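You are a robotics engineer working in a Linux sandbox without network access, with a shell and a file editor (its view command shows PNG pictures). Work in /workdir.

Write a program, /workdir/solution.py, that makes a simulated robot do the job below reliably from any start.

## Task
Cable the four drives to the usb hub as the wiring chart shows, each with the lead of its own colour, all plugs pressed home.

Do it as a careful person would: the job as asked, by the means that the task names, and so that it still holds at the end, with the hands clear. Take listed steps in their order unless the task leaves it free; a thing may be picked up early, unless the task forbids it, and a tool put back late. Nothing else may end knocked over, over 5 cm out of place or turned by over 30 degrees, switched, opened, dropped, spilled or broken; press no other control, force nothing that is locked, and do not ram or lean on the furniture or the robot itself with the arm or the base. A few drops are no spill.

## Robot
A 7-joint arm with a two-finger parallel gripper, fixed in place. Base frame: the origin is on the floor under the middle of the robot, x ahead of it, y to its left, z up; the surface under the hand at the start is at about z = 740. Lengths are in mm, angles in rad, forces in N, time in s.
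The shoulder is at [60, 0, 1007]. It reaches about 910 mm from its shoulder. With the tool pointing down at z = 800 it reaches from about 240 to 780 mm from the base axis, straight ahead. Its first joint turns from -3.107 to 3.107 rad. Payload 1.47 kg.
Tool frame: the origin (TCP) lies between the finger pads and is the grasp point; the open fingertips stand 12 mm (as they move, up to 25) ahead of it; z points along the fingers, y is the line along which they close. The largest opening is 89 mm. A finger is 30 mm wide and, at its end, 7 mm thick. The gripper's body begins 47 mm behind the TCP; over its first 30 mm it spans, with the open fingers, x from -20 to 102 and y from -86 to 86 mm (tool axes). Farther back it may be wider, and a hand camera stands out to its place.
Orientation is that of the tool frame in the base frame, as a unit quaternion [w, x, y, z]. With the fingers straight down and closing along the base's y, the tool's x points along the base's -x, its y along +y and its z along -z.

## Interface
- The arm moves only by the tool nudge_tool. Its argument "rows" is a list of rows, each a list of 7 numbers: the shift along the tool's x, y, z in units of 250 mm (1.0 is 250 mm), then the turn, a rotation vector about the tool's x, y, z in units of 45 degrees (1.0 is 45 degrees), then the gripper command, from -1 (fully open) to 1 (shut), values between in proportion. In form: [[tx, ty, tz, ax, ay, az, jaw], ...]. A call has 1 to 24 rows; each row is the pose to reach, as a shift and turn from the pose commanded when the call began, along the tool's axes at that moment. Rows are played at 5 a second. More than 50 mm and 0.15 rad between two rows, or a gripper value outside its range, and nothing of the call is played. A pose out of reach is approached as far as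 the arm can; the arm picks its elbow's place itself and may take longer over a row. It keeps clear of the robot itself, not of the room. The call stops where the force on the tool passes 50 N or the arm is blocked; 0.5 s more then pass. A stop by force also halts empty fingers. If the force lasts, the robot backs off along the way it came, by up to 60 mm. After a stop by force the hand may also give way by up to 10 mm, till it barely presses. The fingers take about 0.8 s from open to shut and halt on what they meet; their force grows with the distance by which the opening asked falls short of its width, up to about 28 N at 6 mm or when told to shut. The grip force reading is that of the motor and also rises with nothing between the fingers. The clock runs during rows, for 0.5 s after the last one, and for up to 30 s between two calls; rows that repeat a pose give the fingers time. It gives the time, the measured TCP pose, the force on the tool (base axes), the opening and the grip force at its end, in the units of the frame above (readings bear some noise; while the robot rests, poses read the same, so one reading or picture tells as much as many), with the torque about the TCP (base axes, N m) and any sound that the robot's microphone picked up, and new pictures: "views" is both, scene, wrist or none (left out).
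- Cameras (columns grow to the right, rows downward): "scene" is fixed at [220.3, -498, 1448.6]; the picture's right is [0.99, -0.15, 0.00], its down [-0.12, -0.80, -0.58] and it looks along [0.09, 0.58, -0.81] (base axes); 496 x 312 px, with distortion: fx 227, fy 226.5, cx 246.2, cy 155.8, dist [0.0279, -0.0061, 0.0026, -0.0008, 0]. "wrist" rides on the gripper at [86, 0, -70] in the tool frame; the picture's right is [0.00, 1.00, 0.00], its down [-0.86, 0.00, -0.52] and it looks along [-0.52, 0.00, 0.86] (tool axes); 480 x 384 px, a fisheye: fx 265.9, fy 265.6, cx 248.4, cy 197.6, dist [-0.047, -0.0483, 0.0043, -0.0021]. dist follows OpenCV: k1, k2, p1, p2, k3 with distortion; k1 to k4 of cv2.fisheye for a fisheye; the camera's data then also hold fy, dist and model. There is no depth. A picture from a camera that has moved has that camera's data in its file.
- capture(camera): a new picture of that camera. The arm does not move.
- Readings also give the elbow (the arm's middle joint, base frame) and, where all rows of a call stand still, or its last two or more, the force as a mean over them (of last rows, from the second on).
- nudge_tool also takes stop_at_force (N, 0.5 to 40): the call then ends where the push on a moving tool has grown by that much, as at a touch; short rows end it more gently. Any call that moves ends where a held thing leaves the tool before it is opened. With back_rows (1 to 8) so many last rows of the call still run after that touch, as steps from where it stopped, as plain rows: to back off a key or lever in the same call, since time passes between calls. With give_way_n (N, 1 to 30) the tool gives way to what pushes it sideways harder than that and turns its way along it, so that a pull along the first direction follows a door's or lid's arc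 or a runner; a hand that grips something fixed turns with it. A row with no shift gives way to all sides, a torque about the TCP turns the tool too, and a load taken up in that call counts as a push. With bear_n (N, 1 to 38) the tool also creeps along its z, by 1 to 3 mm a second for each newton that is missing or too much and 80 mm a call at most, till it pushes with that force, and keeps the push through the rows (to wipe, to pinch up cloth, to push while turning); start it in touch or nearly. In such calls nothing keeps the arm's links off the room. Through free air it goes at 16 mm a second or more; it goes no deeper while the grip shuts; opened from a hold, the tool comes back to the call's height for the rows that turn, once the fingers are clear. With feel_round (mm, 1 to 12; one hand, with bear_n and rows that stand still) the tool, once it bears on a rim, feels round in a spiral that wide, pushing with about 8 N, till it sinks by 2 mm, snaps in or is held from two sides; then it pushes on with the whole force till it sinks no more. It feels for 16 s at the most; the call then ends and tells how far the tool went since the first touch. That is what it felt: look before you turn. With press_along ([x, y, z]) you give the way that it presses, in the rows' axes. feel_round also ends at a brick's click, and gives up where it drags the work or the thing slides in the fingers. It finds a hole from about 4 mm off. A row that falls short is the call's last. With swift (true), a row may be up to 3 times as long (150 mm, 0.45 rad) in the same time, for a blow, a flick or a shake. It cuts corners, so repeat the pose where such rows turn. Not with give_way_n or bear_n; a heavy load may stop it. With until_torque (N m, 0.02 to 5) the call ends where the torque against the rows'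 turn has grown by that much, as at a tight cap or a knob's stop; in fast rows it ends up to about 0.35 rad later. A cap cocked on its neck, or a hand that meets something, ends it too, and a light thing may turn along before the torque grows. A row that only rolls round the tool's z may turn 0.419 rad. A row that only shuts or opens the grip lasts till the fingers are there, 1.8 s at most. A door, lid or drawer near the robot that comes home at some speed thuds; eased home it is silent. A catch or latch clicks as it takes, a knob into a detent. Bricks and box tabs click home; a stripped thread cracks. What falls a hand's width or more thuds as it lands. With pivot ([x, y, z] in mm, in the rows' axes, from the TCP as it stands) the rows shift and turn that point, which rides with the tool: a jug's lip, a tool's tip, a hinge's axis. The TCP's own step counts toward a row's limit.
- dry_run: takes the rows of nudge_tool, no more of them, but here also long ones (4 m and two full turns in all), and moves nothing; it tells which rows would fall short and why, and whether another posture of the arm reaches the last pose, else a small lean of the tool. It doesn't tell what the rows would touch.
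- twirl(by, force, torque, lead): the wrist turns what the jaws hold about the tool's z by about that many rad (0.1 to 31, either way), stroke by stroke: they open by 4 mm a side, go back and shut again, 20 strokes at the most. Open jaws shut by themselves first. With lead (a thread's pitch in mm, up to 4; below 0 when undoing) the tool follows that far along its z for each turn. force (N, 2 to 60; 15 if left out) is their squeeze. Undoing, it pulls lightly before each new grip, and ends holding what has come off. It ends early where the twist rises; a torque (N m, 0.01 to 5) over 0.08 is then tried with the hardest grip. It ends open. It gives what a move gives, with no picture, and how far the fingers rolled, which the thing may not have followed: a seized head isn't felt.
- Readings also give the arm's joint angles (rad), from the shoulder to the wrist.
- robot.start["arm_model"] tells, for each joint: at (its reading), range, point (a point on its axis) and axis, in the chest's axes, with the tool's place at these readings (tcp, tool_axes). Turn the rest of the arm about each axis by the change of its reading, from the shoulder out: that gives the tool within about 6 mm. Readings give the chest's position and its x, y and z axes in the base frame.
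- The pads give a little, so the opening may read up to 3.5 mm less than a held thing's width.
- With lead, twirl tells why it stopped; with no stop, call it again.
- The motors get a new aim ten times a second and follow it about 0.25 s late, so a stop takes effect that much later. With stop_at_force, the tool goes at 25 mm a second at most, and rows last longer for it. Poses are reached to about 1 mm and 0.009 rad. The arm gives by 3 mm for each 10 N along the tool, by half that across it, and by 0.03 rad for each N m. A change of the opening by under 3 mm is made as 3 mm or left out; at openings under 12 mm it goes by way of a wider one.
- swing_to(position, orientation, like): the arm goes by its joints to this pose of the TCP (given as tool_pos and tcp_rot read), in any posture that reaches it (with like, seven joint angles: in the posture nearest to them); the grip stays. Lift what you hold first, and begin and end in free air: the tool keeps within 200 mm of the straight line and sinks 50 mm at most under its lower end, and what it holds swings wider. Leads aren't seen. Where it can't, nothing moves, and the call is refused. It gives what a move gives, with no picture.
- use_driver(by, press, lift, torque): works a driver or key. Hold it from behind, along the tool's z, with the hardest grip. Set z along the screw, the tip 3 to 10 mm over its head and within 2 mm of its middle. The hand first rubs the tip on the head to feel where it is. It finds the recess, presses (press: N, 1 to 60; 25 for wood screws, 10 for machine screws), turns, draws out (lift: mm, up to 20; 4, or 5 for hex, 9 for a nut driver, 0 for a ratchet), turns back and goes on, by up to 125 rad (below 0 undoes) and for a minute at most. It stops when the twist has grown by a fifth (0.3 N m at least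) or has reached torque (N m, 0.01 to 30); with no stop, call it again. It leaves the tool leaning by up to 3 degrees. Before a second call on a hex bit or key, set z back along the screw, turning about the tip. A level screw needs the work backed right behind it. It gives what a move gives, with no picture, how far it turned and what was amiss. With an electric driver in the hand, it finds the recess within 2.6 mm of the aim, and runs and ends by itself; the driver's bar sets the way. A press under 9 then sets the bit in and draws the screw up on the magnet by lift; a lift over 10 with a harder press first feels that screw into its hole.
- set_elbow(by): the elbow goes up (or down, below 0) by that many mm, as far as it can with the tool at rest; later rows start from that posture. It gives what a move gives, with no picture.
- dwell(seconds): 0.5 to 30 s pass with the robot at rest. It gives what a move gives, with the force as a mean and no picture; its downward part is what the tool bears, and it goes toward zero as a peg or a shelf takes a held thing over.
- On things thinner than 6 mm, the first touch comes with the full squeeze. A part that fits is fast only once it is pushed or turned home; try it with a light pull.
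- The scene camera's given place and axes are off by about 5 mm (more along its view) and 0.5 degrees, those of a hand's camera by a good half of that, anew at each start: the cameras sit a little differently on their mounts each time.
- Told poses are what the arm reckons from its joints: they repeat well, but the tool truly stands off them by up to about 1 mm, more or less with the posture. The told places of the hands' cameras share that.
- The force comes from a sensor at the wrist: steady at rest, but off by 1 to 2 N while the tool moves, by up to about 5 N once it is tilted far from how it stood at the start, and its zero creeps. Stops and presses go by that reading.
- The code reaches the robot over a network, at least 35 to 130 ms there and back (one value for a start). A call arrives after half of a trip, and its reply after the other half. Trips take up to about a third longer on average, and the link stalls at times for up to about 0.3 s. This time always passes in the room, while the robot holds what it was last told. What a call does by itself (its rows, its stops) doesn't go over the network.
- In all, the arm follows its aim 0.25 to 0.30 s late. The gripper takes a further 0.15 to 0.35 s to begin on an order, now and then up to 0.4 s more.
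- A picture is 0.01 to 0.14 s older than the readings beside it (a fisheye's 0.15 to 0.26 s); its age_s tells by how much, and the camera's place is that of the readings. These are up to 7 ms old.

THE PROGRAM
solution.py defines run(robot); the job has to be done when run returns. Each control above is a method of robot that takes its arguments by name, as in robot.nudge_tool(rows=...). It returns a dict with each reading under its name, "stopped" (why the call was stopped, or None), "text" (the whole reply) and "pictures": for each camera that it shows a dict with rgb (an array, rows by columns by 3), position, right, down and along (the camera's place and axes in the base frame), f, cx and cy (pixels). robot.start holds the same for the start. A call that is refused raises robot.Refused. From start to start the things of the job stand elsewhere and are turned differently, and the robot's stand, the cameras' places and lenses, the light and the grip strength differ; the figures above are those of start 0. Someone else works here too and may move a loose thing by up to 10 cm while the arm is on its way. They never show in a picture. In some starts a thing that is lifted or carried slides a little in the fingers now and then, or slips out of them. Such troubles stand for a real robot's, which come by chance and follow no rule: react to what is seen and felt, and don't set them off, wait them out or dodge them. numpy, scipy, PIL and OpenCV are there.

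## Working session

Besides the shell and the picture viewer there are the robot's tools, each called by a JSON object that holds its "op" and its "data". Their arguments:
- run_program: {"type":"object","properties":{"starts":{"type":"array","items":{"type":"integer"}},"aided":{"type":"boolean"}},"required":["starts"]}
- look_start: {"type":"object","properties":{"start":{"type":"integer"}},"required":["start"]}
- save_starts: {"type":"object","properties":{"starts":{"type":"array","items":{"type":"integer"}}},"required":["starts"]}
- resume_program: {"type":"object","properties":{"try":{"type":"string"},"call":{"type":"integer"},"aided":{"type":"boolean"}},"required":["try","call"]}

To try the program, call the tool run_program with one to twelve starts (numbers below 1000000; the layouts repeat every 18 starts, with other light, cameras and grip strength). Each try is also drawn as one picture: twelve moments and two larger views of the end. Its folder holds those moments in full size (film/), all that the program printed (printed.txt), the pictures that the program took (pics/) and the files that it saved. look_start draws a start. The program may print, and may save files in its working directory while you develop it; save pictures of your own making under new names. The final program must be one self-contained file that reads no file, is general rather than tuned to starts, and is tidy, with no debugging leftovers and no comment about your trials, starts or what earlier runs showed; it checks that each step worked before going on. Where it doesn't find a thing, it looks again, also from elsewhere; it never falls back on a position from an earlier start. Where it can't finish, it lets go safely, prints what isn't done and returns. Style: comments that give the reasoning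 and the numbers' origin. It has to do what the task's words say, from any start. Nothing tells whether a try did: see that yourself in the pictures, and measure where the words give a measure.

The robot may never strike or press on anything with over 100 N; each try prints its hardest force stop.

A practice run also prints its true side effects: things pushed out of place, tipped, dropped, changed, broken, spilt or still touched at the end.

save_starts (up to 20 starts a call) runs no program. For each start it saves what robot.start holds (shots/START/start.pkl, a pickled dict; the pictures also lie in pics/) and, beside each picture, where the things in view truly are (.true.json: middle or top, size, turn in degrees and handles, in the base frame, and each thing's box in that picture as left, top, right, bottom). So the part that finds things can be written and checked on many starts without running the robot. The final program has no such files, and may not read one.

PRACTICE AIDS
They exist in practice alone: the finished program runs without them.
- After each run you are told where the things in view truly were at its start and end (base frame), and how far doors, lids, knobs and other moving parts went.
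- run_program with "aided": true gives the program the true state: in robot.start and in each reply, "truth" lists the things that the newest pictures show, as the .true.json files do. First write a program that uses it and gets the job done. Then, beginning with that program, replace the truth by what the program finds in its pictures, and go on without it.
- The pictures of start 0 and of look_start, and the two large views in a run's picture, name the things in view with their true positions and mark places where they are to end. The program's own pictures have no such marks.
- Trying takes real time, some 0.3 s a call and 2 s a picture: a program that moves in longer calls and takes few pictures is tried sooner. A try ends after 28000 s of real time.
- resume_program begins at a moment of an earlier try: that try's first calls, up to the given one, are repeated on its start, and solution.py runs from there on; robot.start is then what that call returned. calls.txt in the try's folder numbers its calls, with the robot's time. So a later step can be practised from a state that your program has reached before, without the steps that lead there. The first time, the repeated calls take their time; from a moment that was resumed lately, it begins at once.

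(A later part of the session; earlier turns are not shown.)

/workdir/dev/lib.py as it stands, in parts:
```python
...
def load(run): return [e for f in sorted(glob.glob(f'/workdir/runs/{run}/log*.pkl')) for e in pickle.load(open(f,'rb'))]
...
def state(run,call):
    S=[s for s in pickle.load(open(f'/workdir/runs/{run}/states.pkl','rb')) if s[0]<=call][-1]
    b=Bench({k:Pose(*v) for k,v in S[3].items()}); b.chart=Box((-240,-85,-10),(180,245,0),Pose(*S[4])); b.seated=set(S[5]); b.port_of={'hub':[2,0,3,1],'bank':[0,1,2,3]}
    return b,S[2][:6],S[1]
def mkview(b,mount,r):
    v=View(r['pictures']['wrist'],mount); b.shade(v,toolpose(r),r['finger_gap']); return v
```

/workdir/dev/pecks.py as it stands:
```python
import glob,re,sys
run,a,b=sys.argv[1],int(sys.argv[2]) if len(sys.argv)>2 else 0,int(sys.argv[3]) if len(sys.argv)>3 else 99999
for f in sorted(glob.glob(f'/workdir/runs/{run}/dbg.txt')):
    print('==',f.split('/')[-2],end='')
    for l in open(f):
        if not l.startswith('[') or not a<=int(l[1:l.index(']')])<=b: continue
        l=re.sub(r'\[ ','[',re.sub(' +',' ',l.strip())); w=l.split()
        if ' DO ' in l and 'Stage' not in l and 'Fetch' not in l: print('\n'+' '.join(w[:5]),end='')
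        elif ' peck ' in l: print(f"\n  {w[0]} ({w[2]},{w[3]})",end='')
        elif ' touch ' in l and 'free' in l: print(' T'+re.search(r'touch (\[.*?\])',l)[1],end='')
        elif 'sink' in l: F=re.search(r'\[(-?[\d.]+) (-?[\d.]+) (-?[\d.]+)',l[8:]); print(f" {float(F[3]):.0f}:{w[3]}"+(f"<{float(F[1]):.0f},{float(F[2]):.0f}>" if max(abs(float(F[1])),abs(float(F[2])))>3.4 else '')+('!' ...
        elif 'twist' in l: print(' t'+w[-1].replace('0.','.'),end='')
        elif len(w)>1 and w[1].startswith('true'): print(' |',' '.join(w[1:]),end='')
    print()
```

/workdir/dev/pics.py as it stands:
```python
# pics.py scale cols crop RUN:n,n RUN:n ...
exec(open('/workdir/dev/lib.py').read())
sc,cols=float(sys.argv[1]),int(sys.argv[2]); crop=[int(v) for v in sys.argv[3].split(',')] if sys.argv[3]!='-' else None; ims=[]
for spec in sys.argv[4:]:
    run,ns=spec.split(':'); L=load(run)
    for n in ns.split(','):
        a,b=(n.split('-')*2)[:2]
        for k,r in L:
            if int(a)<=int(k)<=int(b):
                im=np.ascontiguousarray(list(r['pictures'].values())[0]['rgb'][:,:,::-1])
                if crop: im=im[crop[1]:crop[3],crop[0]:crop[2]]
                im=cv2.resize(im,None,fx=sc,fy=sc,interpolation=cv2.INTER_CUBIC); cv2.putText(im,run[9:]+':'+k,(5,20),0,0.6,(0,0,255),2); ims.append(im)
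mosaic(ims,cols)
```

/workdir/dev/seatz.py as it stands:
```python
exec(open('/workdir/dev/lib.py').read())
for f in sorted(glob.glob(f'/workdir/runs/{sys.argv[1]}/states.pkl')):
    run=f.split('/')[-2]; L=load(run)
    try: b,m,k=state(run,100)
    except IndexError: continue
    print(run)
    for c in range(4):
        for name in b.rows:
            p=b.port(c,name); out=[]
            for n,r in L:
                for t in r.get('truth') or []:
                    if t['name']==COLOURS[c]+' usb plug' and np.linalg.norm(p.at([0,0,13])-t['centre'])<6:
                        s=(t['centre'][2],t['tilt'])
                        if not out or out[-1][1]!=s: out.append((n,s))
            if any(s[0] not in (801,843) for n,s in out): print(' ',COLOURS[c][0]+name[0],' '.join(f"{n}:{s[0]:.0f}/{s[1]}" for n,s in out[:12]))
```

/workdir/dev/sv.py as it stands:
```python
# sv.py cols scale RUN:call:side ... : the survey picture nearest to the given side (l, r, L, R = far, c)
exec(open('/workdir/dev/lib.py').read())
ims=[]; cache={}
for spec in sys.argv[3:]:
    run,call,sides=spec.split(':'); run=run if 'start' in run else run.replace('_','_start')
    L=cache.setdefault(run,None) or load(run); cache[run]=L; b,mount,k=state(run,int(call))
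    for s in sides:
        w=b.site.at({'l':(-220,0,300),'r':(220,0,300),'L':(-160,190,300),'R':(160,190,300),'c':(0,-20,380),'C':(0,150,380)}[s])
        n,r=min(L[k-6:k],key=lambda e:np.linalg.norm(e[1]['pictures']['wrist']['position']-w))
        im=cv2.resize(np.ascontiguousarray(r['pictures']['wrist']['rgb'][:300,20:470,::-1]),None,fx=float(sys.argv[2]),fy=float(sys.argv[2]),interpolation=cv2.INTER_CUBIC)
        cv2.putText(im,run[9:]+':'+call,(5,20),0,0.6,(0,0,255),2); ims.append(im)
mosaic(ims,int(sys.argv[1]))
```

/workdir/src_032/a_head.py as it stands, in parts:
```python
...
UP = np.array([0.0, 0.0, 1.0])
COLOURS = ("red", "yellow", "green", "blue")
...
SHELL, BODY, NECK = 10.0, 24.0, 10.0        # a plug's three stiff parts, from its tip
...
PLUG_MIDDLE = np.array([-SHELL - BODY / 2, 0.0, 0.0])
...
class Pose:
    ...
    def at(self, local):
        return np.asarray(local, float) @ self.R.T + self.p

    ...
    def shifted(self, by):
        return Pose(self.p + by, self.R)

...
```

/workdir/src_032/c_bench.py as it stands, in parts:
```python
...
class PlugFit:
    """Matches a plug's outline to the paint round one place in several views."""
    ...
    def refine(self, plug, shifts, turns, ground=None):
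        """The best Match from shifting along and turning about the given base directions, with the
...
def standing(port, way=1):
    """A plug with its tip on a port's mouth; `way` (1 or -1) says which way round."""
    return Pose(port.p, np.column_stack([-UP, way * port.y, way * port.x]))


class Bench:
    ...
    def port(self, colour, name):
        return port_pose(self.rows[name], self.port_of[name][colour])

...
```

```bash
cd /workdir && python3 dev/pecks.py 032_start121 0 1000 | cut -c1-330; python3 dev/pecks.py 032_start112 0 3000 | cut -c1-330; python3 dev/pecks.py 032_start109 500 3000 | cut -c1-330
```

```text
== 032_start121
[66] DO yellow hub N52/4a0
  [103] (0,0) T[-0.5 0. -1.9] 11:0.3 t.12 13:1.1 20:1.2 t-.12 14:1.3 24:2.1 31:2.3 t-.24 14:2.0 24:2.2<4,-5> 34:2.4<5,-8> t-.36 15:1.1<5,-3>
  [131] (2.2,0) T[-0.3 0.2 -2.3] 17:0.2<1,-4> t.12 14:-0.1 t-.12 11:1.2 22:1.4<4,-7> t-.24 14:2.0<2,-5> 25:2.4<4,-9> t-.36 12:3.8<3,-4> 13:7.8<4,-4>!
[187] DO yellow bank N52/4a0
[248] DO yellow bank N15/12a0
  [268] (0,0) T[0.9 0.1 -0.3] 14:1.4 15:8.6!
[301] DO green bank N58/4a0
  [345] (0,0) T[-0.1 -0.1 0.3] 13:0.2 t.12 12:0.6 t-.12 12:0.7 t-.24 12:0.9 23:1.1 t.24 11:3.0 24:3.4<-0,-4> 32:3.5<-1,-6> 44:4.1<-3,-8> t.36 11:4.7<-4,-4> 15:10.3<-5,-4>!
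[407] DO green hub N22/15a0
  [442] (0,0) T[-0.1 0.4 -0.9] 18:1.7 14:8.9!
[472] DO blue hub N45/4a0
  [514] (0,0) T[-1.1 0. -0.9] 15:2.1 17:9.0!
[599] DO blue bank N45/21a0
  [626] (0,0) T[0.1 0.1 -0.6] 13:0.1 t.12 14:2.3 10:7.8!
[660] DO red hub N52/4a0
  [706] (0,0) T[0.2 0.4 -0.3] 14:1.0 22:1.4 t.12 14:1.4 24:1.6 t-.12 11:2.8 11:7.0 t-.24 10:15.2 12:14.9
  [732] (2.2,0)
[761] DO red hub N48/8a0
  [802] (0,0) T[0.6 0.1 -0.1] 12:0.3 t.12 15:0.4 t-.12 15:0.3 t-.24 14:0.5 t.24 16:0.7<1,-4> t.36 17:0.8<1,-4> t-.36 15:1.1 24:1.3<0,-4> t-.48 14:1.6 24:1.8<0,-4>
  [833] (2.2,0) T[-0.1 0.1 -1.4] 12:0.2 t.12 16:0.3 t-.12 15:0.7 t-.24 15:0.7 t.24 14:1.5 22:1.8 34:3.1 t.36 16:2.0 25:2.2 31:2.7<4,-0> t.48 13:2.4 22:2.5<5,-0> 32:2.7<4,-0>
  [865] (-2.2,0) T[-1. 0.7 -2.6] 12:0.3 t.12 14:0.7 t-.12 16:0.6 t-.24 17:0.8<-1,-4> t.24 17:0.8<4,-3> t.36 16:1.0<4,-3> 24:1.1<4,-3> t-.36 13:1.9 22:2.1<2,-4> 31:5.0<8,-7> t-.48 13:5.1<4,-1> 23:5.8<8,-4> 22:15.5
  [903] (0,-2) T[0.1 0.2 -7.7] 12:8.2 23:9.5 32:10.0 42:11.6<5,-4> t.12 13:9.5 23:10.3<-1,-4> 32:10.4<-1,-5> 43:10.7<-0,-8> t.24 14:9.2<-1,-5> 21:10.1<-1,-5> 32:10.6<-2,-5> 41:10.8<-2,-8> t-.12 12:9.6 25:11.0 35:11.6<4,-3> 43:12.5<4,-3> t-.24 11:10.6 21:11.5 32:11.9 43:13.0<6,-2> t-.36 12:12.9 21:14.0 31:15.6<5,-5> t-.48 7:14.8
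  [951] (0,2) T[0.7 -0.2 -10. ] 13:11.6 17:16.3 t.12 6:16.2
== 032_start112
[72] DO blue hub N58/4a0
  [110] (0,0) T[0.4 0.4 -1.8] 12:3.5 11:8.4!
[147] DO blue bank N45/4a0
  [170] (0,0) T[0. 0.4 -1. ] 12:2.7 24:5.0 23:9.9!
[203] DO yellow bank N45/4a0
  [235] (0,0) T[-0.1 -0.1 -0.8] 14:1.0 21:1.2 t.12 12:1.0 13:4.4 t-.12 11:4.3 18:8.3!
[286] DO yellow hub N30/18a0
  [309] (0,0) T[-0.3 0.2 -2.1] 17:0.7 t.12 15:0.9 t-.12 15:1.2 18:8.0!
[390] DO red hub N58/4a0
  [429] (0,0) T[-0.1 0.3 0.6] 15:0.8 t.12 15:1.1 25:1.2 t-.12 12:3.1 23:6.7 22:10.7!
[480] DO red bank N0/4a0
  [508] (0,0) T[0.3 0.4 0.7] 13:6.4 22:7.3 34:11.6<-8,-4> 41:11.8<-10,-4> t.12 13:11.1 22:11.4 32:11.9<-5,-6> 41:12.2<-6,-7> t.24 16:11.4<0,-5> 25:11.7<-1,-6> 33:12.0<-2,-7> 42:12.4<-5,-9> t.36 16:11.8<0,-6> 23:12.0<-1,-5> 34:12.5<-3,-9> 43:12.9<-4,-10> t.48 14:11.8 23:12.1<0,-5> 33:13.0<-2,-9> 5:27.1<-4,-3>
  [548] (2.2,0) T[-0.2 0.2 -9.7] 5:17.8<-6,-0>
  [561] (-2.2,0) T[0.4 -0.5 -9.8] 1:15.5
  [571] (0,-2) T[-0.2 0. -9.8] 3:15.2
  [583] (0,2) T[-0.1 0.4 -9.8] 3:15.2
[664] DO red bank N22/15a0
[840] DO green hub N45/4a0
  [877] (0,0) T[-0.7 -0.1 -0.5] 13:0.4 t.12 12:4.9 10:9.1!
[932] DO green bank N38/20a0
  [955] (0,0) T[-0.2 0.3 -1.6] 14:1.0 14:8.1!
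[1074] DO red bank B15/4a0
[1161] DO red bank B30/4a0
[1250] DO red bank N38/20a3
[1617] DO red bank N45/21a3
[1944] DO red bank N30/18a3
[1989] DO red bank B15/4a0
  [2015] (0,0) T[-0.5 0.1 0.2] 11:1.2 24:2.1<-3,-4> 32:10.5<-5,-3> 45:12.2<-6,-2> t.12 14:11.9 23:12.2 33:12.7<1,-4> 45:12.9 t.24 15:12.1 25:12.4 33:12.7 43:12.9<4,-1> t.36 16:12.4 23:12.6 32:12.7 42:12.9 t.48 16:12.4 25:12.6 33:12.8 43:13.0 43:13.7
== 032_start109
[522] DO red bank N58/4a0
  [547] (0,0) T[-0.4 0.9 1. ] 11:-0.8 t.12 11:-0.6 t-.12 12:-0.3 t-.24 11:-0.3 t.24 11:-0.2 21:-0.3 t.36 11:-0.2 20:-0.2 t-.36 11:-0.2 21:0.1 t-.48 11:0.1 20:0.0 t.48 11:-0.1 22:-0.1
  [600] (2.2,0) T[-0.5 0.7 1.5] 12:0.2<1,-4> t.12 12:0.2<2,-5> t-.12 13:0.0 t-.24 11:0.1 t.24 11:0.0<3,-4> t.36 10:0.2<4,-5>
  [630] (-2.2,0) T[-0.2 0. 0.3] 12:-0.1 t.12 11:-0.1 t-.12 12:1.0 21:1.3 t-.24 10:0.6 21:0.5<5,-4> t-.36 12:0.5
  [661] (0,-2) T[-0.3 0.1 -0.5] 11:0.1 t.12 11:-0.2 t-.12 12:0.0 t-.24 12:-0.1 t.24 12:-0.1
  [687] (0,2) T[0. -0.1 -0.3] 11:0.1 t.12 11:0.1<3,-4> t-.12 11:0.3 t-.24 12:0.4 t.24 11:2.2<3,-4> 21:3.2 31:9.4 34:9.9!
[783] DO green hub N45/4a0
[838] DO green hub N45/21a0
[882] DO green hub N68/8a0
  [921] (0,0) T[-0.2 0.1 -1.6] 10:1.0 22:1.2 t.12 13:0.6 t-.12 13:1.9<-0,-4> 22:2.2 15:9.8!
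[970] DO green bank B50/7a3
  [1002] (0,0) T[-0.1 0. -1.2] 12:2.3<1,-5> 21:5.3<2,-8> 22:7.8<2,-7>!
```

```bash
cd /workdir && python3 dev/pecks.py 032_start125 470 1400 | cut -c1-300; python3 dev/pecks.py 032_start114 740 950 | cut -c1-300; python3 dev/pecks.py 032_start118 410 630 | cut -c1-300;  python3 dev/pecks.py 032_start116 130 350 | cut -c1-300
```

```text
== 032_start125
[478] DO red bank N58/4a0
  [506] (0,0) T[0.4 0.2 -1.9] 11:0.1 t.12 11:1.7 21:2.0 32:2.9<-0,-4> t.24 13:2.1 21:2.2<-4,-4> 32:2.4<-4,-8> t.36 12:1.4 t.48 11:0.9<-1,-4>
  [537] (2.2,0) T[-0.2 0. -2. ] 12:0.3 t.12 12:0.2 t-.12 11:0.4<-2,-4> t-.24 12:0.5 t.24 11:0.7 t.36 11:0.7 t.48 12:0.6<0,-4>
  [565] (-2.2,0) T[0.1 -0.4 -2.6] 12:0.0 t.12 12:0.1<-1,-4> t-.12 11:0.0 t-.24 11:0.2 t.24 11:0.2 t.36 11:0.2 t.48 11:0.3
  [597] (0,-2) T[0.1 0.3 -2.9] 11:0.2 t.12 11:0.1 t-.12 12:0.6 t-.24 12:1.0 21:1.5 t.24 11:1.6 22:2.2<-5,-1> 32:3.2<-10,-2> t.36 11:10.4 21:11.3 32:12.7<-6,-2> 42:13.9<-9,-5> t.48 13:12.4 22:13.2<-4,-5> 31:13.5<-6,-7> 36:13.7<-8,-9>
  [651] (0,2) T[-0.3 0.4 -9.5] 6:16.4
[742] DO red bank B50/4a0
[850] DO red bank N45/4b0
[960] DO red bank B40/4a0
  [990] (0,0) T[-0.2 0.1 -1.4] 12:0.4 t.12 13:1.8 22:2.1<-1,-4> 33:7.8 40:14.5 t.24 12:13.0 23:13.0 32:13.1<-4,-5> 44:13.2<-6,-4> t.36 11:11.9 t.48 11:11.4
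  [1031] (2.2,0) T[0. 0. -9.5] 12:4.0 22:4.3 32:5.0 43:9.8<-11,-3> t.12 5:9.0<-5,1>
  [1052] (-2.2,0) T[-1.1 -0.4 -11. ] 12:7.8<2,-4> 22:8.2<2,-5> 18:14.7<-5,1> t.12 11:13.7<-6,-1> 17:13.7<-7,-4> t.24 6:12.5<-6,-0>
[1168] DO red bank N60/24a2
  [1200] (0,0) T[-0.5 -0.3 -0.3] 11:0.0 t.12 13:0.7 21:0.8 t-.12 11:0.9 21:1.5 t-.24 12:1.5 21:1.9 31:3.6 41:5.2<-9,2> t-.36 13:5.6 21:6.4<-4,1> 30:8.3<-10,3> t-.48 0:14.4
  [1245] (2.2,0) T[-0.5 0.6 -10.2] 4:14.5
  [1257] (-2.2,0) T[0.2 -0.2 -10.2] 9:15.3<6,0>
  [1270] (0,-2) T[0.5 0.6 -10.8] 2:14.9
  [1282] (0,2) T[0.3 1.2 -9.5] 3:14.3
[1334] DO red bank N68/8a2
[1391] DO red bank N38/20a0
== 032_start114
[746] DO green hub N68/8a0
  [786] (0,0) T[0. 0.5 0.3] 13:-0.2 t.12 12:0.8 22:1.2 t-.12 12:0.3 t-.24 13:0.2 t.24 14:3.3 21:3.4<-0,-4> 32:3.8<0,-4> 42:4.3<-3,-6> t.36 12:4.4<-2,-4> 20:4.7<-3,-8> t.48 14:4.1<-1,-5> 23:4.1<-3,-10>
  [825] (2.2,0) T[-0.5 0. -2. ] 12:0.1 t.12 12:0.3 t-.12 12:0.4 t-.24 12:0.4 t.24 12:0.6<-1,-5> t.36 12:0.3<-2,-4> t-.36 11:0.4
  [853] (-2.2,0) T[0.2 0. -2.4] 12:0.1<-0,-4> t.12 11:0.4 t-.12 12:0.3 t-.24 12:0.2 t.24 11:0.5 t.36 11:0.6 t-.36 12:0.6
  [879] (0,-2) T[0.4 -0.2 -2.6] 13:0.2 t.12 13:0.4 t-.12 11:0.5 t-.24 11:0.6 t.24 11:0.7
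  [902] (0,2) T[-0.6 0.2 -3.4] 12:0.0 t.12 12:0.1 t-.12 12:0.3 t-.24 11:0.4 t.24 12:0.3<-2,-4>
== 032_start118
[419] DO red hub N58/4a0
  [457] (0,0) T[-0.2 -0.3 -0.4] 12:0.1 t.12 14:0.2 t-.12 14:0.2 t-.24 14:0.3<-0,-4> t.24 14:0.5 t.36 13:0.5 t-.36 15:0.8<1,-4> 22:0.8<2,-5> t-.48 14:0.7 23:0.8<0,-4> t.48 14:0.8 22:1.1
  [493] (2.2,0) T[-0.1 -0.3 -1.4] 13:0.2 t.12 13:0.4 t-.12 13:0.6 t-.24 12:0.8 22:0.9 t.24 12:1.2 21:1.3 t.36 13:1.0 21:1.1 t-.36 13:1.1 21:1.3
  [526] (-2.2,0) T[0.1 0.1 -2.2] 11:0.3 t.12 14:0.2 t-.12 12:0.6 t-.24 13:1.0 22:1.1 t.24 13:0.9 20:1.1 t.36 13:1.1 21:1.4 t-.36 14:1.1 23:1.5
  [560] (0,-2) T[-1. 0.3 -2.9] 11:0.4 t.12 14:0.0 t-.12 13:0.1<-0,-4> t-.24 13:0.3<-1,-4> t.24 14:0.8 21:0.8
  [582] (0,2) T[0.1 0.2 -3.7] 11:0.3 t.12 13:0.6 t-.12 13:0.5 t-.24 13:0.7 t.24 13:1.0 23:1.5<-2,-4>
== 032_start116
[137] DO blue bank N45/4a0
  [163] (0,0) T[0.3 0.3 -0.8] 12:0.7 t.12 11:1.1 21:1.9<-0,4> t-.12 11:1.5 23:2.0 32:2.3 t-.24 13:1.8 23:2.1 31:2.7 t-.36 12:2.2 22:2.5 32:2.9 t-.48 13:2.4 21:2.6 31:2.7<3,-4>
  [211] (2.2,0) T[0.2 0.5 -2.3] 11:0.2 t.12 12:0.1 t-.12 12:0.0 t-.24 12:0.1 t.24 12:0.1 t.36 13:0.0 t-.36 11:0.1
  [244] (-2.2,0) T[0.1 -0.2 -2.2] 12:0.3 t.12 10:0.4 t-.12 11:0.4 t-.24 11:0.6 t.24 13:1.0 21:1.4<4,2> t.36 13:0.9 22:1.4 t-.36 11:1.3 22:1.7<4,-1>
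  [284] (0,-2) T[-0.5 -0.5 -2.9] 11:0.5 t.12 12:0.3 t-.12 11:0.4 t-.24 12:0.3 t.24 12:0.5
  [310] (0,2) T[-0.1 0.3 -3.2] 11:0.2 t.12 12:0.7 t-.12 12:0.9 22:1.5<3,5> t-.24 11:0.7 t.24 11:0.7
```

```bash
cd /workdir && export OMP_NUM_THREADS=1; cat > dev/t35.py <<'E'
exec(open('/workdir/dev/lib.py').read())
for run_ in sys.argv[1:]:
    L=load(run_); S=pickle.load(open(f'/workdir/runs/{run_}/states.pkl','rb')); print(run_)
    for s in S:
        b,mount,k=state(run_,s[0]); b.port_of=s[6]
        V=[mkview(b,mount,r) for _,r in L[k-6:k]]; out=''
        for c,name in sorted(b.seated,key=lambda s:s[::-1])[::-1]:
            p=standing(b.port(c,name)).shifted(-UP*SHELL); fit=PlugFit(V,c,p.at(PLUG_MIDDLE))
            if not fit.windows: continue
            m=fit.refine(p,UP,np.zeros((0,3))); out+=f' {COLOURS[c][0]}{name[0]} {m.plug.p[2]-p.p[2]:4.1f} ({m.overlap:.2f})'
        print(s[0],out)
E
python3 dev/t35.py 032_start121 032_start109; python3 dev/sv.py 3 1.3 032_121:1505:lrcLRC
```

```text
032_start121
66 
176  yh  1.3 (0.72)
237  yh  2.6 (0.73)
301  yh  1.6 (0.69) yb  2.9 (0.74)
398  yh  1.1 (0.73) gb  2.6 (0.74) yb -0.0 (0.71)
472  gh  1.4 (0.71) yh  1.8 (0.71) gb  2.5 (0.80) yb  1.3 (0.71)
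545  bh  1.7 (0.71) gh  0.9 (0.71) yh  1.0 (0.70) gb  3.0 (0.77) yb  1.2 (0.71)
592  bh  2.7 (0.72) gh  1.9 (0.71) yh  2.4 (0.70) gb  2.9 (0.78) yb  0.1 (0.73)
660  bh  0.9 (0.78) gh  1.4 (0.73) yh  1.2 (0.68) bb  4.1 (0.66) gb  3.5 (0.78) yb  1.4 (0.71)
761  bh  2.0 (0.73) gh  3.8 (0.65) yh  0.9 (0.65) bb  2.1 (0.73) gb  9.5 (0.77) yb -0.8 (0.73)
1015  bh  6.6 (0.56) gh  7.9 (0.59) yh  2.1 (0.62) bb  1.8 (0.77) gb 13.8 (0.85) yb  1.4 (0.69)
1064  bh  0.1 (0.52) gh  7.4 (0.59) yh  1.1 (0.59) bb  0.3 (0.61) gb  6.1 (0.72) yb  1.3 (0.58)
1115  bh  4.9 (0.54) gh  6.5 (0.58) yh  1.6 (0.69) bb  0.2 (0.64) gb  1.5 (0.78) yb -0.3 (0.61)
1145  bh  4.2 (0.71) gh  6.3 (0.58) yh  1.3 (0.70) bb -0.8 (0.62) gb  9.1 (0.72) yb -1.9 (0.61)
1190  bh  3.4 (0.72) gh  6.1 (0.59) yh  0.3 (0.72) bb -0.2 (0.64) gb 11.5 (0.75) yb -0.5 (0.62)
1236  bh  3.9 (0.71) gh  5.7 (0.57) yh  0.9 (0.70) bb -0.2 (0.71) gb 13.0 (0.77) yb -0.5 (0.66)
1280  bh  4.0 (0.70) gh  6.6 (0.56) yh  0.4 (0.66) bb -0.4 (0.66) gb 11.6 (0.73) yb  1.0 (0.65)
1328  bh  4.6 (0.72) gh  4.6 (0.56) yh  2.3 (0.72) bb -0.3 (0.71) gb  2.3 (0.76) yb  1.5 (0.66)
1403  bh  4.2 (0.73) gh  6.7 (0.57) yh  1.5 (0.70) rh  2.0 (0.70) bb  0.1 (0.56) gb  6.8 (0.70) yb -1.8 (0.59)
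1435  bh  5.8 (0.71) gh  6.8 (0.50) yh  1.6 (0.73) rh  1.9 (0.72) bb  8.1 (0.50) gb  8.4 (0.72) yb  0.4 (0.68)
1502  bh  4.9 (0.76) gh  6.6 (0.52) yh  1.4 (0.70) rh  1.3 (0.65) bb  2.8 (0.66) gb 11.1 (0.70) yb -0.4 (0.65) rb  9.3 (0.57)
032_start109
65 
130  bh  1.6 (0.74)
201  bh  1.9 (0.75) bb  2.1 (0.73)
271  bh  1.8 (0.76) bb  1.5 (0.59) yb  3.5 (0.69)
327  bh  2.3 (0.73) bb  4.0 (0.66) yb  2.8 (0.77)
403  bh  2.9 (0.74) yh  1.2 (0.70) bb  1.8 (0.60) yb  4.8 (0.70)
444  bh  1.4 (0.75) yh  0.7 (0.73) bb  1.8 (0.62) yb  6.1 (0.73)
513  bh  3.3 (0.67) yh  1.8 (0.71) rh  2.1 (0.72) bb  2.0 (0.77) yb  6.0 (0.70)
740  bh  1.6 (0.67) yh  1.0 (0.74) rh  1.3 (0.70) bb  2.1 (0.77) yb -5.5 (0.62) rb -0.9 (0.53)
783  bh  3.4 (0.66) yh  2.1 (0.72) rh  2.7 (0.70) bb  1.2 (0.77) yb -6.9 (0.59) rb -1.6 (0.52)
838  bh  3.3 (0.67) yh  1.8 (0.67) rh  2.3 (0.72) bb  2.3 (0.59) yb -0.7 (0.57) rb -1.6 (0.43)
882  bh  4.1 (0.73) yh  1.4 (0.76) rh  2.6 (0.69) bb  1.5 (0.77) yb -5.5 (0.57) rb -0.7 (0.58)
963  bh  3.5 (0.68) gh  0.3 (0.69) yh  1.9 (0.77) rh  1.5 (0.67) bb  1.6 (0.76) yb -5.0 (0.63) rb -0.7 (0.54)
1038  bh  3.4 (0.70) gh  0.6 (0.66) yh  2.1 (0.75) rh  4.8 (0.68) bb -0.0 (0.81) gb 11.2 (0.71) yb -5.8 (0.66) rb  4.6 (0.64)
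```

View /workdir/v/m.png

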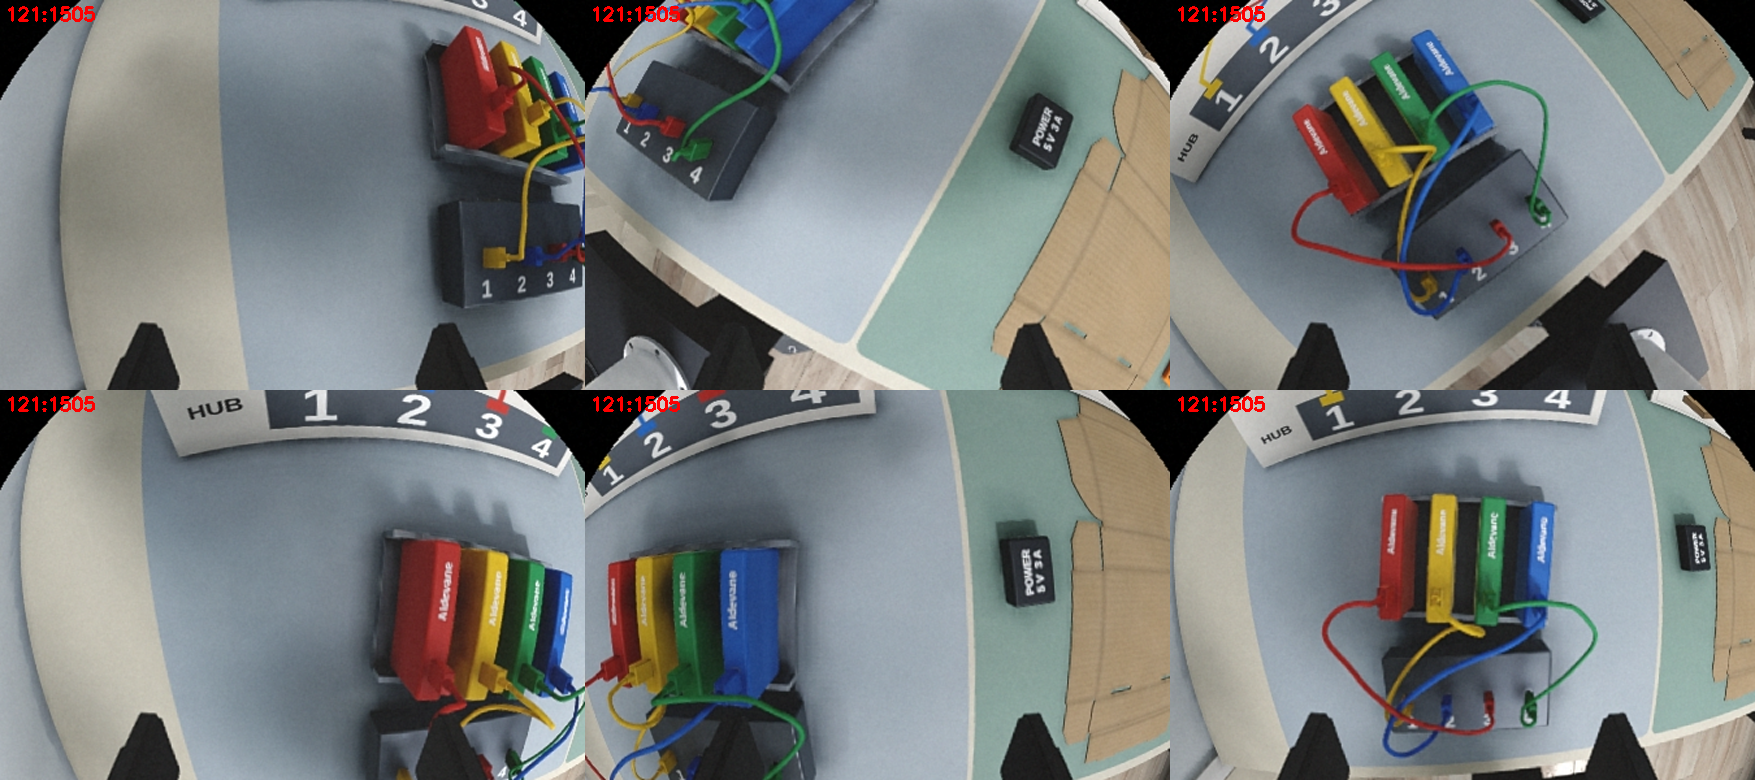

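```bash
cd /workdir && cat runs/03[0-2]*/trace.txt | sed -E 's/.*q=\[[^]]*\] //; s/stopped.*//' | sort | uniq -c; grep -l " pop" runs/*/trace.txt | head; awk '($1>=796 && $1<=994)' runs/032_start121/trace.txt | sed -E 's/q=\[[^]]*\]//; s/nudge t=[0-9.]* //; s/, / /g' | cut -c1-100 | awk 'NR<12 || NR>92'
```

```text
  25503  
    254 snap 
      5 thud 
runs/021_start0/trace.txt
runs/022_start11/trace.txt
runs/022_start7/trace.txt
796 p=[335.8 263.2 1072.2] F=[-0.1 -0.1 -0.4] T=[-0.01 -0.03 0.03] gap=5.8   
797 p=[352.2 153.1 979.3] F=[0.0 -0.4 -0.1] T=[0.04 0.0 0.03] gap=5.8   
798 p=[350.3 49.5 898.0] F=[-0.3 -0.4 0.1] T=[0.0 -0.05 0.0] gap=5.8   
799 swing t=1430.1 p=[350.2 49.4 898.2] F=[0.0 -0.6 0.2] T=[0.02 -0.01 0.02] gap=5.8   
800 p=[305.0 33.3 874.0] F=[0.1 -0.6 0.1] T=[0.02 0.0 0.04] gap=5.8   
801 p=[370.5 12.5 864.1] F=[0.3 -0.9 0.4] T=[0.02 0.02 0.07] gap=5.8   
802 p=[369.5 12.9 846.8] F=[0.1 -0.7 0.3] T=[0.02 0.0 0.05] gap=5.8   
803 p=[369.5 12.9 847.0] F=[0.1 -0.7 0.3] T=[0.03 0.0 0.05] gap=5.8   
804 p=[369.5 12.9 847.0] F=[0.3 -0.7 0.2] T=[0.02 0.02 0.07] gap=5.8   
805 p=[369.6 12.6 843.6] F=[0.2 -0.8 0.8] T=[0.01 0.02 0.06] gap=5.8   stopped in row 5: the force o
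806 p=[370.2 12.4 843.4] F=[-2.0 -0.3 10.4] T=[0.24 0.05 0.09] gap=5.8   
890 p=[364.8 14.5 838.6] F=[-2.5 -1.8 13.7] T=[0.27 0.01 0.16] gap=6.1   
891 p=[364.7 14.0 838.4] F=[-3.7 -3.0 22.6] T=[0.41 -0.03 0.17] gap=6.1   
892 p=[364.2 12.8 836.7] F=[-6.6 -5.8 29.1] T=[0.52 -0.07 0.18] gap=6.1   
893 p=[363.3 12.7 835.5] F=[-7.4 -7.7 30.9] T=[0.54 -0.1 0.19] gap=6.1   
894 p=[364.3 13.6 836.1] F=[-0.9 -2.9 8.3] T=[0.16 0.01 0.14] gap=6.1   
895 p=[363.6 14.4 835.7] F=[3.0 -3.6 3.7] T=[0.17 -0.03 0.22] gap=6.1   
896 p=[363.7 14.2 835.4] F=[-1.2 -4.6 13.7] T=[0.31 -0.06 0.23] gap=6.1   
897 p=[362.9 13.7 834.7] F=[-3.5 -6.4 20.8] T=[0.39 -0.08 0.26] gap=6.1   
898 p=[362.7 13.7 834.7] F=[-4.3 -7.9 23.7] T=[0.41 -0.12 0.25] gap=6.1   
899 p=[363.0 16.9 827.1] F=[0.9 -4.1 15.5] T=[-0.11 -0.06 0.14] gap=5.8   
900 p=[363.0 16.6 825.0] F=[-0.7 -2.7 22.2] T=[-0.09 -0.11 0.14] gap=5.8   
901 p=[363.9 15.9 827.8] F=[0.2 1.1 6.9] T=[-0.06 0.01 0.09] gap=5.8   
902 p=[362.3 16.4 846.2] F=[0.1 -0.6 0.1] T=[0.03 0.01 0.08] gap=5.8   
904 p=[367.0 12.8 846.5] F=[0.2 -0.7 0.2] T=[0.01 0.01 0.06] gap=5.8   
905 p=[366.9 12.8 846.6] F=[0.1 -0.7 0.0] T=[0.03 0.0 0.05] gap=5.8   
906 p=[367.0 12.8 846.6] F=[0.2 -0.8 0.1] T=[0.03 0.02 0.06] gap=5.8   
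907 p=[368.1 13.0 846.2] F=[0.1 -0.8 0.2] T=[0.02 0.0 0.05] gap=5.8   
908 p=[367.7 13.2 836.0] F=[-0.2 -0.7 2.0] T=[0.04 0.01 0.03] gap=5.8   stopped in row 11: the force
909 p=[367.4 13.1 832.8] F=[0.4 -1.3 3.8] T=[0.0 0.04 0.06] gap=5.8   
910 p=[368.2 12.9 830.5] F=[-0.3 -0.9 6.6] T=[-0.06 0.04 0.03] gap=5.8   
911 p=[368.3 12.9 827.8] F=[-0.9 -0.5 12.5] T=[-0.15 0.04 0.0] gap=5.8   
912 p=[368.8 12.8 827.0] F=[-1.2 0.7 19.2] T=[-0.03 0.01 0.0] gap=5.8   
913 p=[368.6 12.3 826.5] F=[-0.4 0.1 23.1] T=[0.04 0.03 0.04] gap=5.8   
914 p=[368.8 11.7 826.0] F=[-2.3 -0.4 32.5] T=[0.02 0.13 0.17] gap=5.8   
915 p=[368.6 10.3 824.5] F=[-4.4 -4.0 40.6] T=[0.21 0.17 0.3] gap=5.8   
916 p=[368.5 10.2 824.4] F=[-3.7 -5.2 42.4] T=[0.24 0.15 0.29] gap=5.8   
917 p=[369.6 11.5 826.4] F=[1.4 -0.2 13.3] T=[-0.23 0.03 0.04] gap=5.8   
918 p=[369.8 11.9 826.5] F=[-2.2 -0.7 12.8] T=[-0.19 0.02 -0.04] gap=5.8   
919 p=[370.7 11.9 825.7] F=[-4.1 0.4 23.2] T=[-0.33 0.02 -0.1] gap=5.8   
920 p=[370.7 12.0 825.6] F=[-5.1 0.5 31.8] T=[-0.21 0.05 -0.04] gap=5.8   
921 p=[370.8 11.7 825.3] F=[-7.9 0.0 43.1] T=[-0.15 0.12 0.01] gap=5.8   
922 p=[370.1 11.9 826.5] F=[-2.2 -1.2 12.7] T=[-0.18 0.03 -0.02] gap=5.8   
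923 p=[371.3 12.6 826.8] F=[-4.7 0.1 14.3] T=[-0.26 0.0 -0.1] gap=5.8   
924 p=[372.8 12.4 825.9] F=[-5.3 0.3 21.2] T=[-0.38 -0.01 -0.12] gap=5.8   
925 p=[373.1 12.2 825.4] F=[-5.1 2.0 32.4] T=[-0.36 0.04 -0.07] gap=5.8   
926 p=[373.1 12.1 825.2] F=[-7.3 1.2 41.3] T=[-0.28 0.11 0.0] gap=5.8   
927 p=[372.6 12.2 826.6] F=[-2.9 -0.6 12.5] T=[-0.2 0.01 -0.06] gap=5.8   
928 p=[367.7 11.7 826.9] F=[2.7 -1.4 10.5] T=[-0.12 0.05 0.1] gap=5.8   
929 p=[367.6 12.0 826.4] F=[2.2 -1.6 11.9] T=[-0.2 0.03 0.07] gap=5.8   
930 p=[367.0 12.4 825.4] F=[2.1 -2.3 17.6] T=[-0.14 0.0 0.07] gap=5.8   
931 p=[366.9 12.2 825.0] F=[0.1 -3.3 25.3] T=[0.05 -0.01 0.12] gap=5.8   
932 p=[366.9 11.8 824.4] F=[-2.8 -4.5 35.6] T=[0.2 0.01 0.21] gap=5.8   
933 p=[366.6 11.4 823.5] F=[-2.8 -5.2 43.2] T=[0.25 -0.02 0.21] gap=5.8   
934 p=[367.1 11.9 825.6] F=[1.9 -0.8 11.8] T=[-0.16 0.06 0.09] gap=5.8   
935 p=[366.1 12.6 825.4] F=[3.2 -0.8 11.1] T=[-0.11 0.05 0.13] gap=5.8   
936 p=[365.7 12.6 824.6] F=[1.7 -0.9 19.5] T=[0.04 0.04 0.18] gap=5.8   
937 p=[365.4 12.6 824.5] F=[3.0 -2.4 21.3] T=[0.04 0.0 0.15] gap=5.8   
938 p=[365.3 12.6 824.1] F=[0.0 -3.1 31.8] T=[0.15 0.01 0.25] gap=5.8   
939 p=[364.9 11.9 823.3] F=[-2.0 -5.2 39.5] T=[0.25 0.0 0.31] gap=5.8   
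940 p=[364.8 11.9 823.0] F=[-2.5 -6.5 42.8] T=[0.27 -0.02 0.3] gap=5.8   
941 p=[364.6 12.9 824.9] F=[1.3 -0.4 11.3] T=[-0.16 0.06 0.07] gap=5.8   
942 p=[364.5 13.7 825.3] F=[4.7 -1.8 8.4] T=[-0.05 0.05 0.18] gap=5.8   
943 p=[362.7 14.5 823.6] F=[2.0 -2.3 10.4] T=[0.24 -0.23 0.01] gap=5.8   
944 p=[362.3 14.4 823.1] F=[2.5 -2.2 11.9] T=[0.32 -0.27 0.01] gap=6.1   
945 p=[361.8 13.7 822.0] F=[-0.6 -3.7 21.2] T=[0.54 -0.35 0.11] gap=6.1   
946 p=[361.2 12.7 820.4] F=[-5.0 -5.4 30.8] T=[0.54 -0.32 0.23] gap=6.1   
947 p=[361.6 13.4 821.1] F=[0.1 -2.7 7.1] T=[0.12 -0.13 0.0] gap=6.1   
948 p=[359.8 15.9 821.2] F=[0.9 -1.9 7.0] T=[0.29 -0.11 0.25] gap=6.1   
949 p=[359.9 15.7 821.5] F=[2.6 -0.3 0.5] T=[0.13 -0.03 0.16] gap=6.1   
950 p=[359.4 15.8 848.7] F=[0.0 -1.0 -0.4] T=[0.11 -0.02 0.09] gap=5.8   
952 p=[371.0 13.1 846.1] F=[-0.1 -0.7 -0.1] T=[0.04 -0.03 0.02] gap=5.8   
953 p=[370.8 13.1 845.9] F=[-0.2 -0.6 -0.1] T=[0.03 -0.04 0.02] gap=5.8   
954 p=[370.6 13.1 847.0] F=[-0.1 -0.8 -0.1] T=[0.05 -0.02 0.03] gap=5.8   
955 p=[371.6 13.8 847.0] F=[-0.2 -0.9 0.2] T=[0.03 -0.02 0.02] gap=5.8   
956 p=[371.3 12.4 833.7] F=[0.0 -0.7 0.2] T=[0.03 -0.01 0.04] gap=5.8   
957 p=[371.4 12.2 829.3] F=[0.1 -0.5 0.0] T=[0.02 0.0 0.05] gap=5.8   
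958 p=[371.6 12.4 826.2] F=[-0.6 -0.3 3.1] T=[-0.01 0.02 0.02] gap=5.8   
959 p=[372.1 12.3 823.5] F=[-1.4 0.2 6.0] T=[-0.1 0.08 0.0] gap=5.8   
960 p=[371.7 11.7 822.1] F=[-1.4 -0.1 12.9] T=[0.26 0.04 0.04] gap=5.8   
961 p=[371.3 10.6 820.5] F=[-3.4 -2.8 18.5] T=[0.33 0.12 0.16] gap=6.1   
962 p=[372.2 11.4 817.4] F=[-1.1 -2.5 17.0] T=[0.14 0.04 0.0] gap=6.1   
963 p=[372.3 12.2 817.3] F=[0.6 -0.8 6.4] T=[0.0 0.0 -0.01] gap=6.1   
964 p=[373.5 12.2 817.5] F=[-0.1 0.5 5.8] T=[0.06 -0.05 -0.12] gap=6.1   
965 p=[373.2 12.1 817.7] F=[0.1 0.6 4.0] T=[0.02 -0.01 -0.05] gap=6.1   
966 p=[372.3 12.5 848.9] F=[-0.4 -0.5 -0.1] T=[0.03 -0.07 -0.01] gap=5.8   
968 p=[373.3 4.5 878.2] F=[-0.2 -0.8 0.0] T=[0.04 -0.04 0.01] gap=5.8   
969 p=[362.2 79.0 928.9] F=[-0.3 -0.6 0.3] T=[0.02 -0.09 0.0] gap=5.8   
970 p=[352.3 153.1 979.9] F=[0.0 -0.8 -0.1] T=[0.09 -0.02 0.03] gap=5.8   
971 swing t=1643.3 p=[353.1 153.0 979.0] F=[0.1 -0.6 0.1] T=[0.06 0.0 0.04] gap=5.8   
972 p=[336.1 263.0 1071.7] F=[0.4 -0.7 -0.4] T=[0.09 0.05 0.03] gap=5.8   
973 swing t=1650.8 p=[336.0 262.8 1072.1] F=[0.0 -0.7 -0.4] T=[0.08 -0.02 0.04] gap=5.8   
974 p=[334.7 270.3 1153.5] F=[-0.2 -0.8 -0.6] T=[0.08 -0.05 0.04] gap=5.8   
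975 p=[358.4 262.1 1188.1] F=[-0.2 -0.8 -0.3] T=[0.11 -0.05 0.06] gap=5.8   
976 p=[381.7 254.0 1222.7] F=[0.1 -0.9 -0.5] T=[0.13 -0.02 0.08] gap=5.8   
977 p=[373.7 153.8 1223.6] F=[0.1 -0.6 -0.6] T=[0.08 -0.02 0.06] gap=5.8   
978 p=[366.3 54.1 1225.6] F=[0.1 -0.3 -0.3] T=[0.04 -0.02 0.04] gap=5.8   
979 swing t=1670.0 p=[366.8 54.3 1225.1] F=[0.1 -0.6 -0.4] T=[0.08 -0.01 0.04] gap=5.8   
980 p=[359.3 -45.2 1227.2] F=[0.1 -0.5 -0.4] T=[0.07 -0.01 0.04] gap=5.8   
981 p=[352.2 -145.4 1228.2] F=[0.0 -0.4 -0.2] T=[0.04 -0.01 0.04] gap=5.8   
982 swing t=1680.8 p=[352.1 -144.4 1228.3] F=[-0.5 -0.7 -0.3] T=[0.09 -0.1 0.04] gap=5.8   
983 p=[355.3 -80.4 1146.3] F=[0.0 -0.7 -0.1] T=[0.1 -0.02 0.04] gap=5.8   
984 p=[357.6 -15.7 1064.0] F=[0.0 -1.0 -0.1] T=[0.13 -0.03 0.05] gap=5.8   
985 p=[359.9 49.1 982.5] F=[0.4 -0.7 -0.3] T=[0.08 0.04 0.05] gap=5.8   
986 p=[362.6 114.1 900.6] F=[0.3 -0.9 -0.3] T=[0.13 0.03 0.05] gap=5.8   
987 p=[312.7 71.1 923.9] F=[0.1 -0.5 -0.3] T=[0.07 0.0 0.03] gap=5.8   
988 p=[262.4 28.3 948.2] F=[0.3 -0.4 -0.3] T=[0.05 0.03 0.03] gap=5.8   
989 p=[315.3 32.7 910.5] F=[-0.2 -0.8 -0.1] T=[0.1 -0.03 0.03] gap=5.8   
990 p=[368.2 38.6 872.4] F=[-0.4 -0.6 -0.1] T=[0.07 -0.06 0.02] gap=5.8   
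991 swing t=1715.0 p=[367.8 38.1 872.7] F=[-0.2 -0.7 0.1] T=[0.07 -0.04 0.02] gap=5.8   
992 p=[367.5 37.8 845.6] F=[0.0 -0.7 0.0] T=[0.09 -0.02 0.02] gap=5.8   
993 p=[367.7 37.9 847.9] F=[-0.1 -0.6 -0.1] T=[0.07 -0.01 0.03] gap=5.8   
```

```bash
cd /workdir && export OMP_NUM_THREADS=1; python3 dev/pics.py 1.3 3 20,60,470,384 032_start121:700-735,800-995
```

```text
(no output)
```

View /workdir/v/m.png

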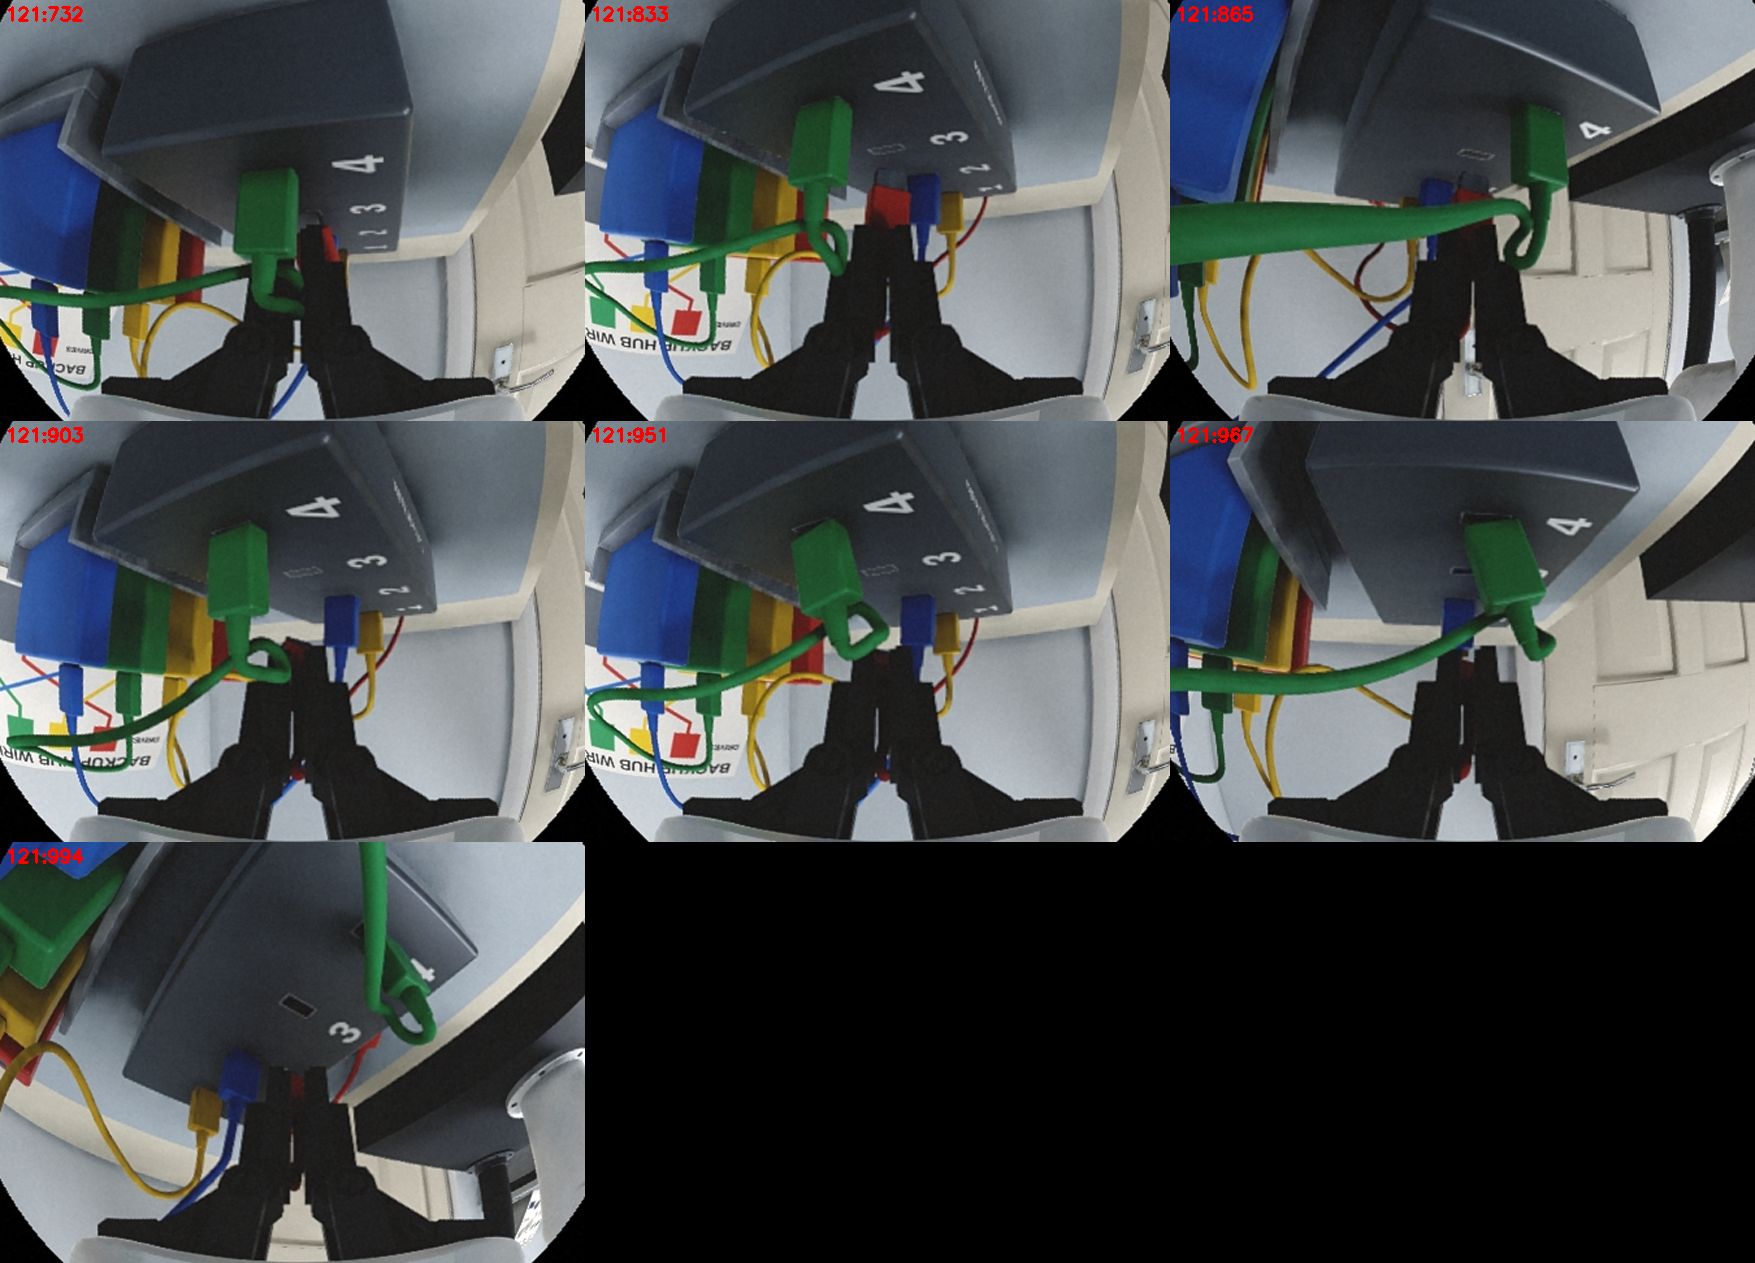

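```bash
cd /workdir && export OMP_NUM_THREADS=1; ls runs | cut -c1-3 | uniq -c | tr '\n' ' '; timeout 300 python3 dev/seatz.py '02[5-9]*' | cut -c1-170 | head -90
```

```text
      1 002       1 003       1 004       1 005       1 006       1 007       1 008       1 009       1 010       3 011       2 012       1 013       1 014       8 015       1 016       1 017       1 018       4 019       1 020       6 021      10 022       1 023       1 024       1 025       2 026       6 027       2 028       6 029       8 030      12 031      12 032 026_start0
026_start5
027_start1
027_start10
027_start11
027_start14
027_start16
027_start6
028_start0
028_start16
029_start1
029_start10
  rh 593:801/0 665:801/4 731:801/3 797:801/2 1108:801/3 1179:802/6 1195:802/4 1323:802/5 1378:802/4 1380:802/3 1390:802/2 1454:802/1
  yb 258:843/1 325:843/3 563:843/2 797:843/3 1045:843/2 1108:843/1 1247:843/2 1257:844/3 1265:844/4 1923:844/6 2091:844/5
  bh 129:801/2 563:802/6 665:802/5 1108:802/4 1179:802/5 1378:802/4 1380:802/6 1390:802/5 1448:802/4 1459:802/11 1471:802/5 1764:802/7
029_start12
029_start14
029_start15
029_start8
  yh 683:802/4 942:802/3
  yb 604:844/4 644:844/3 683:844/4
```

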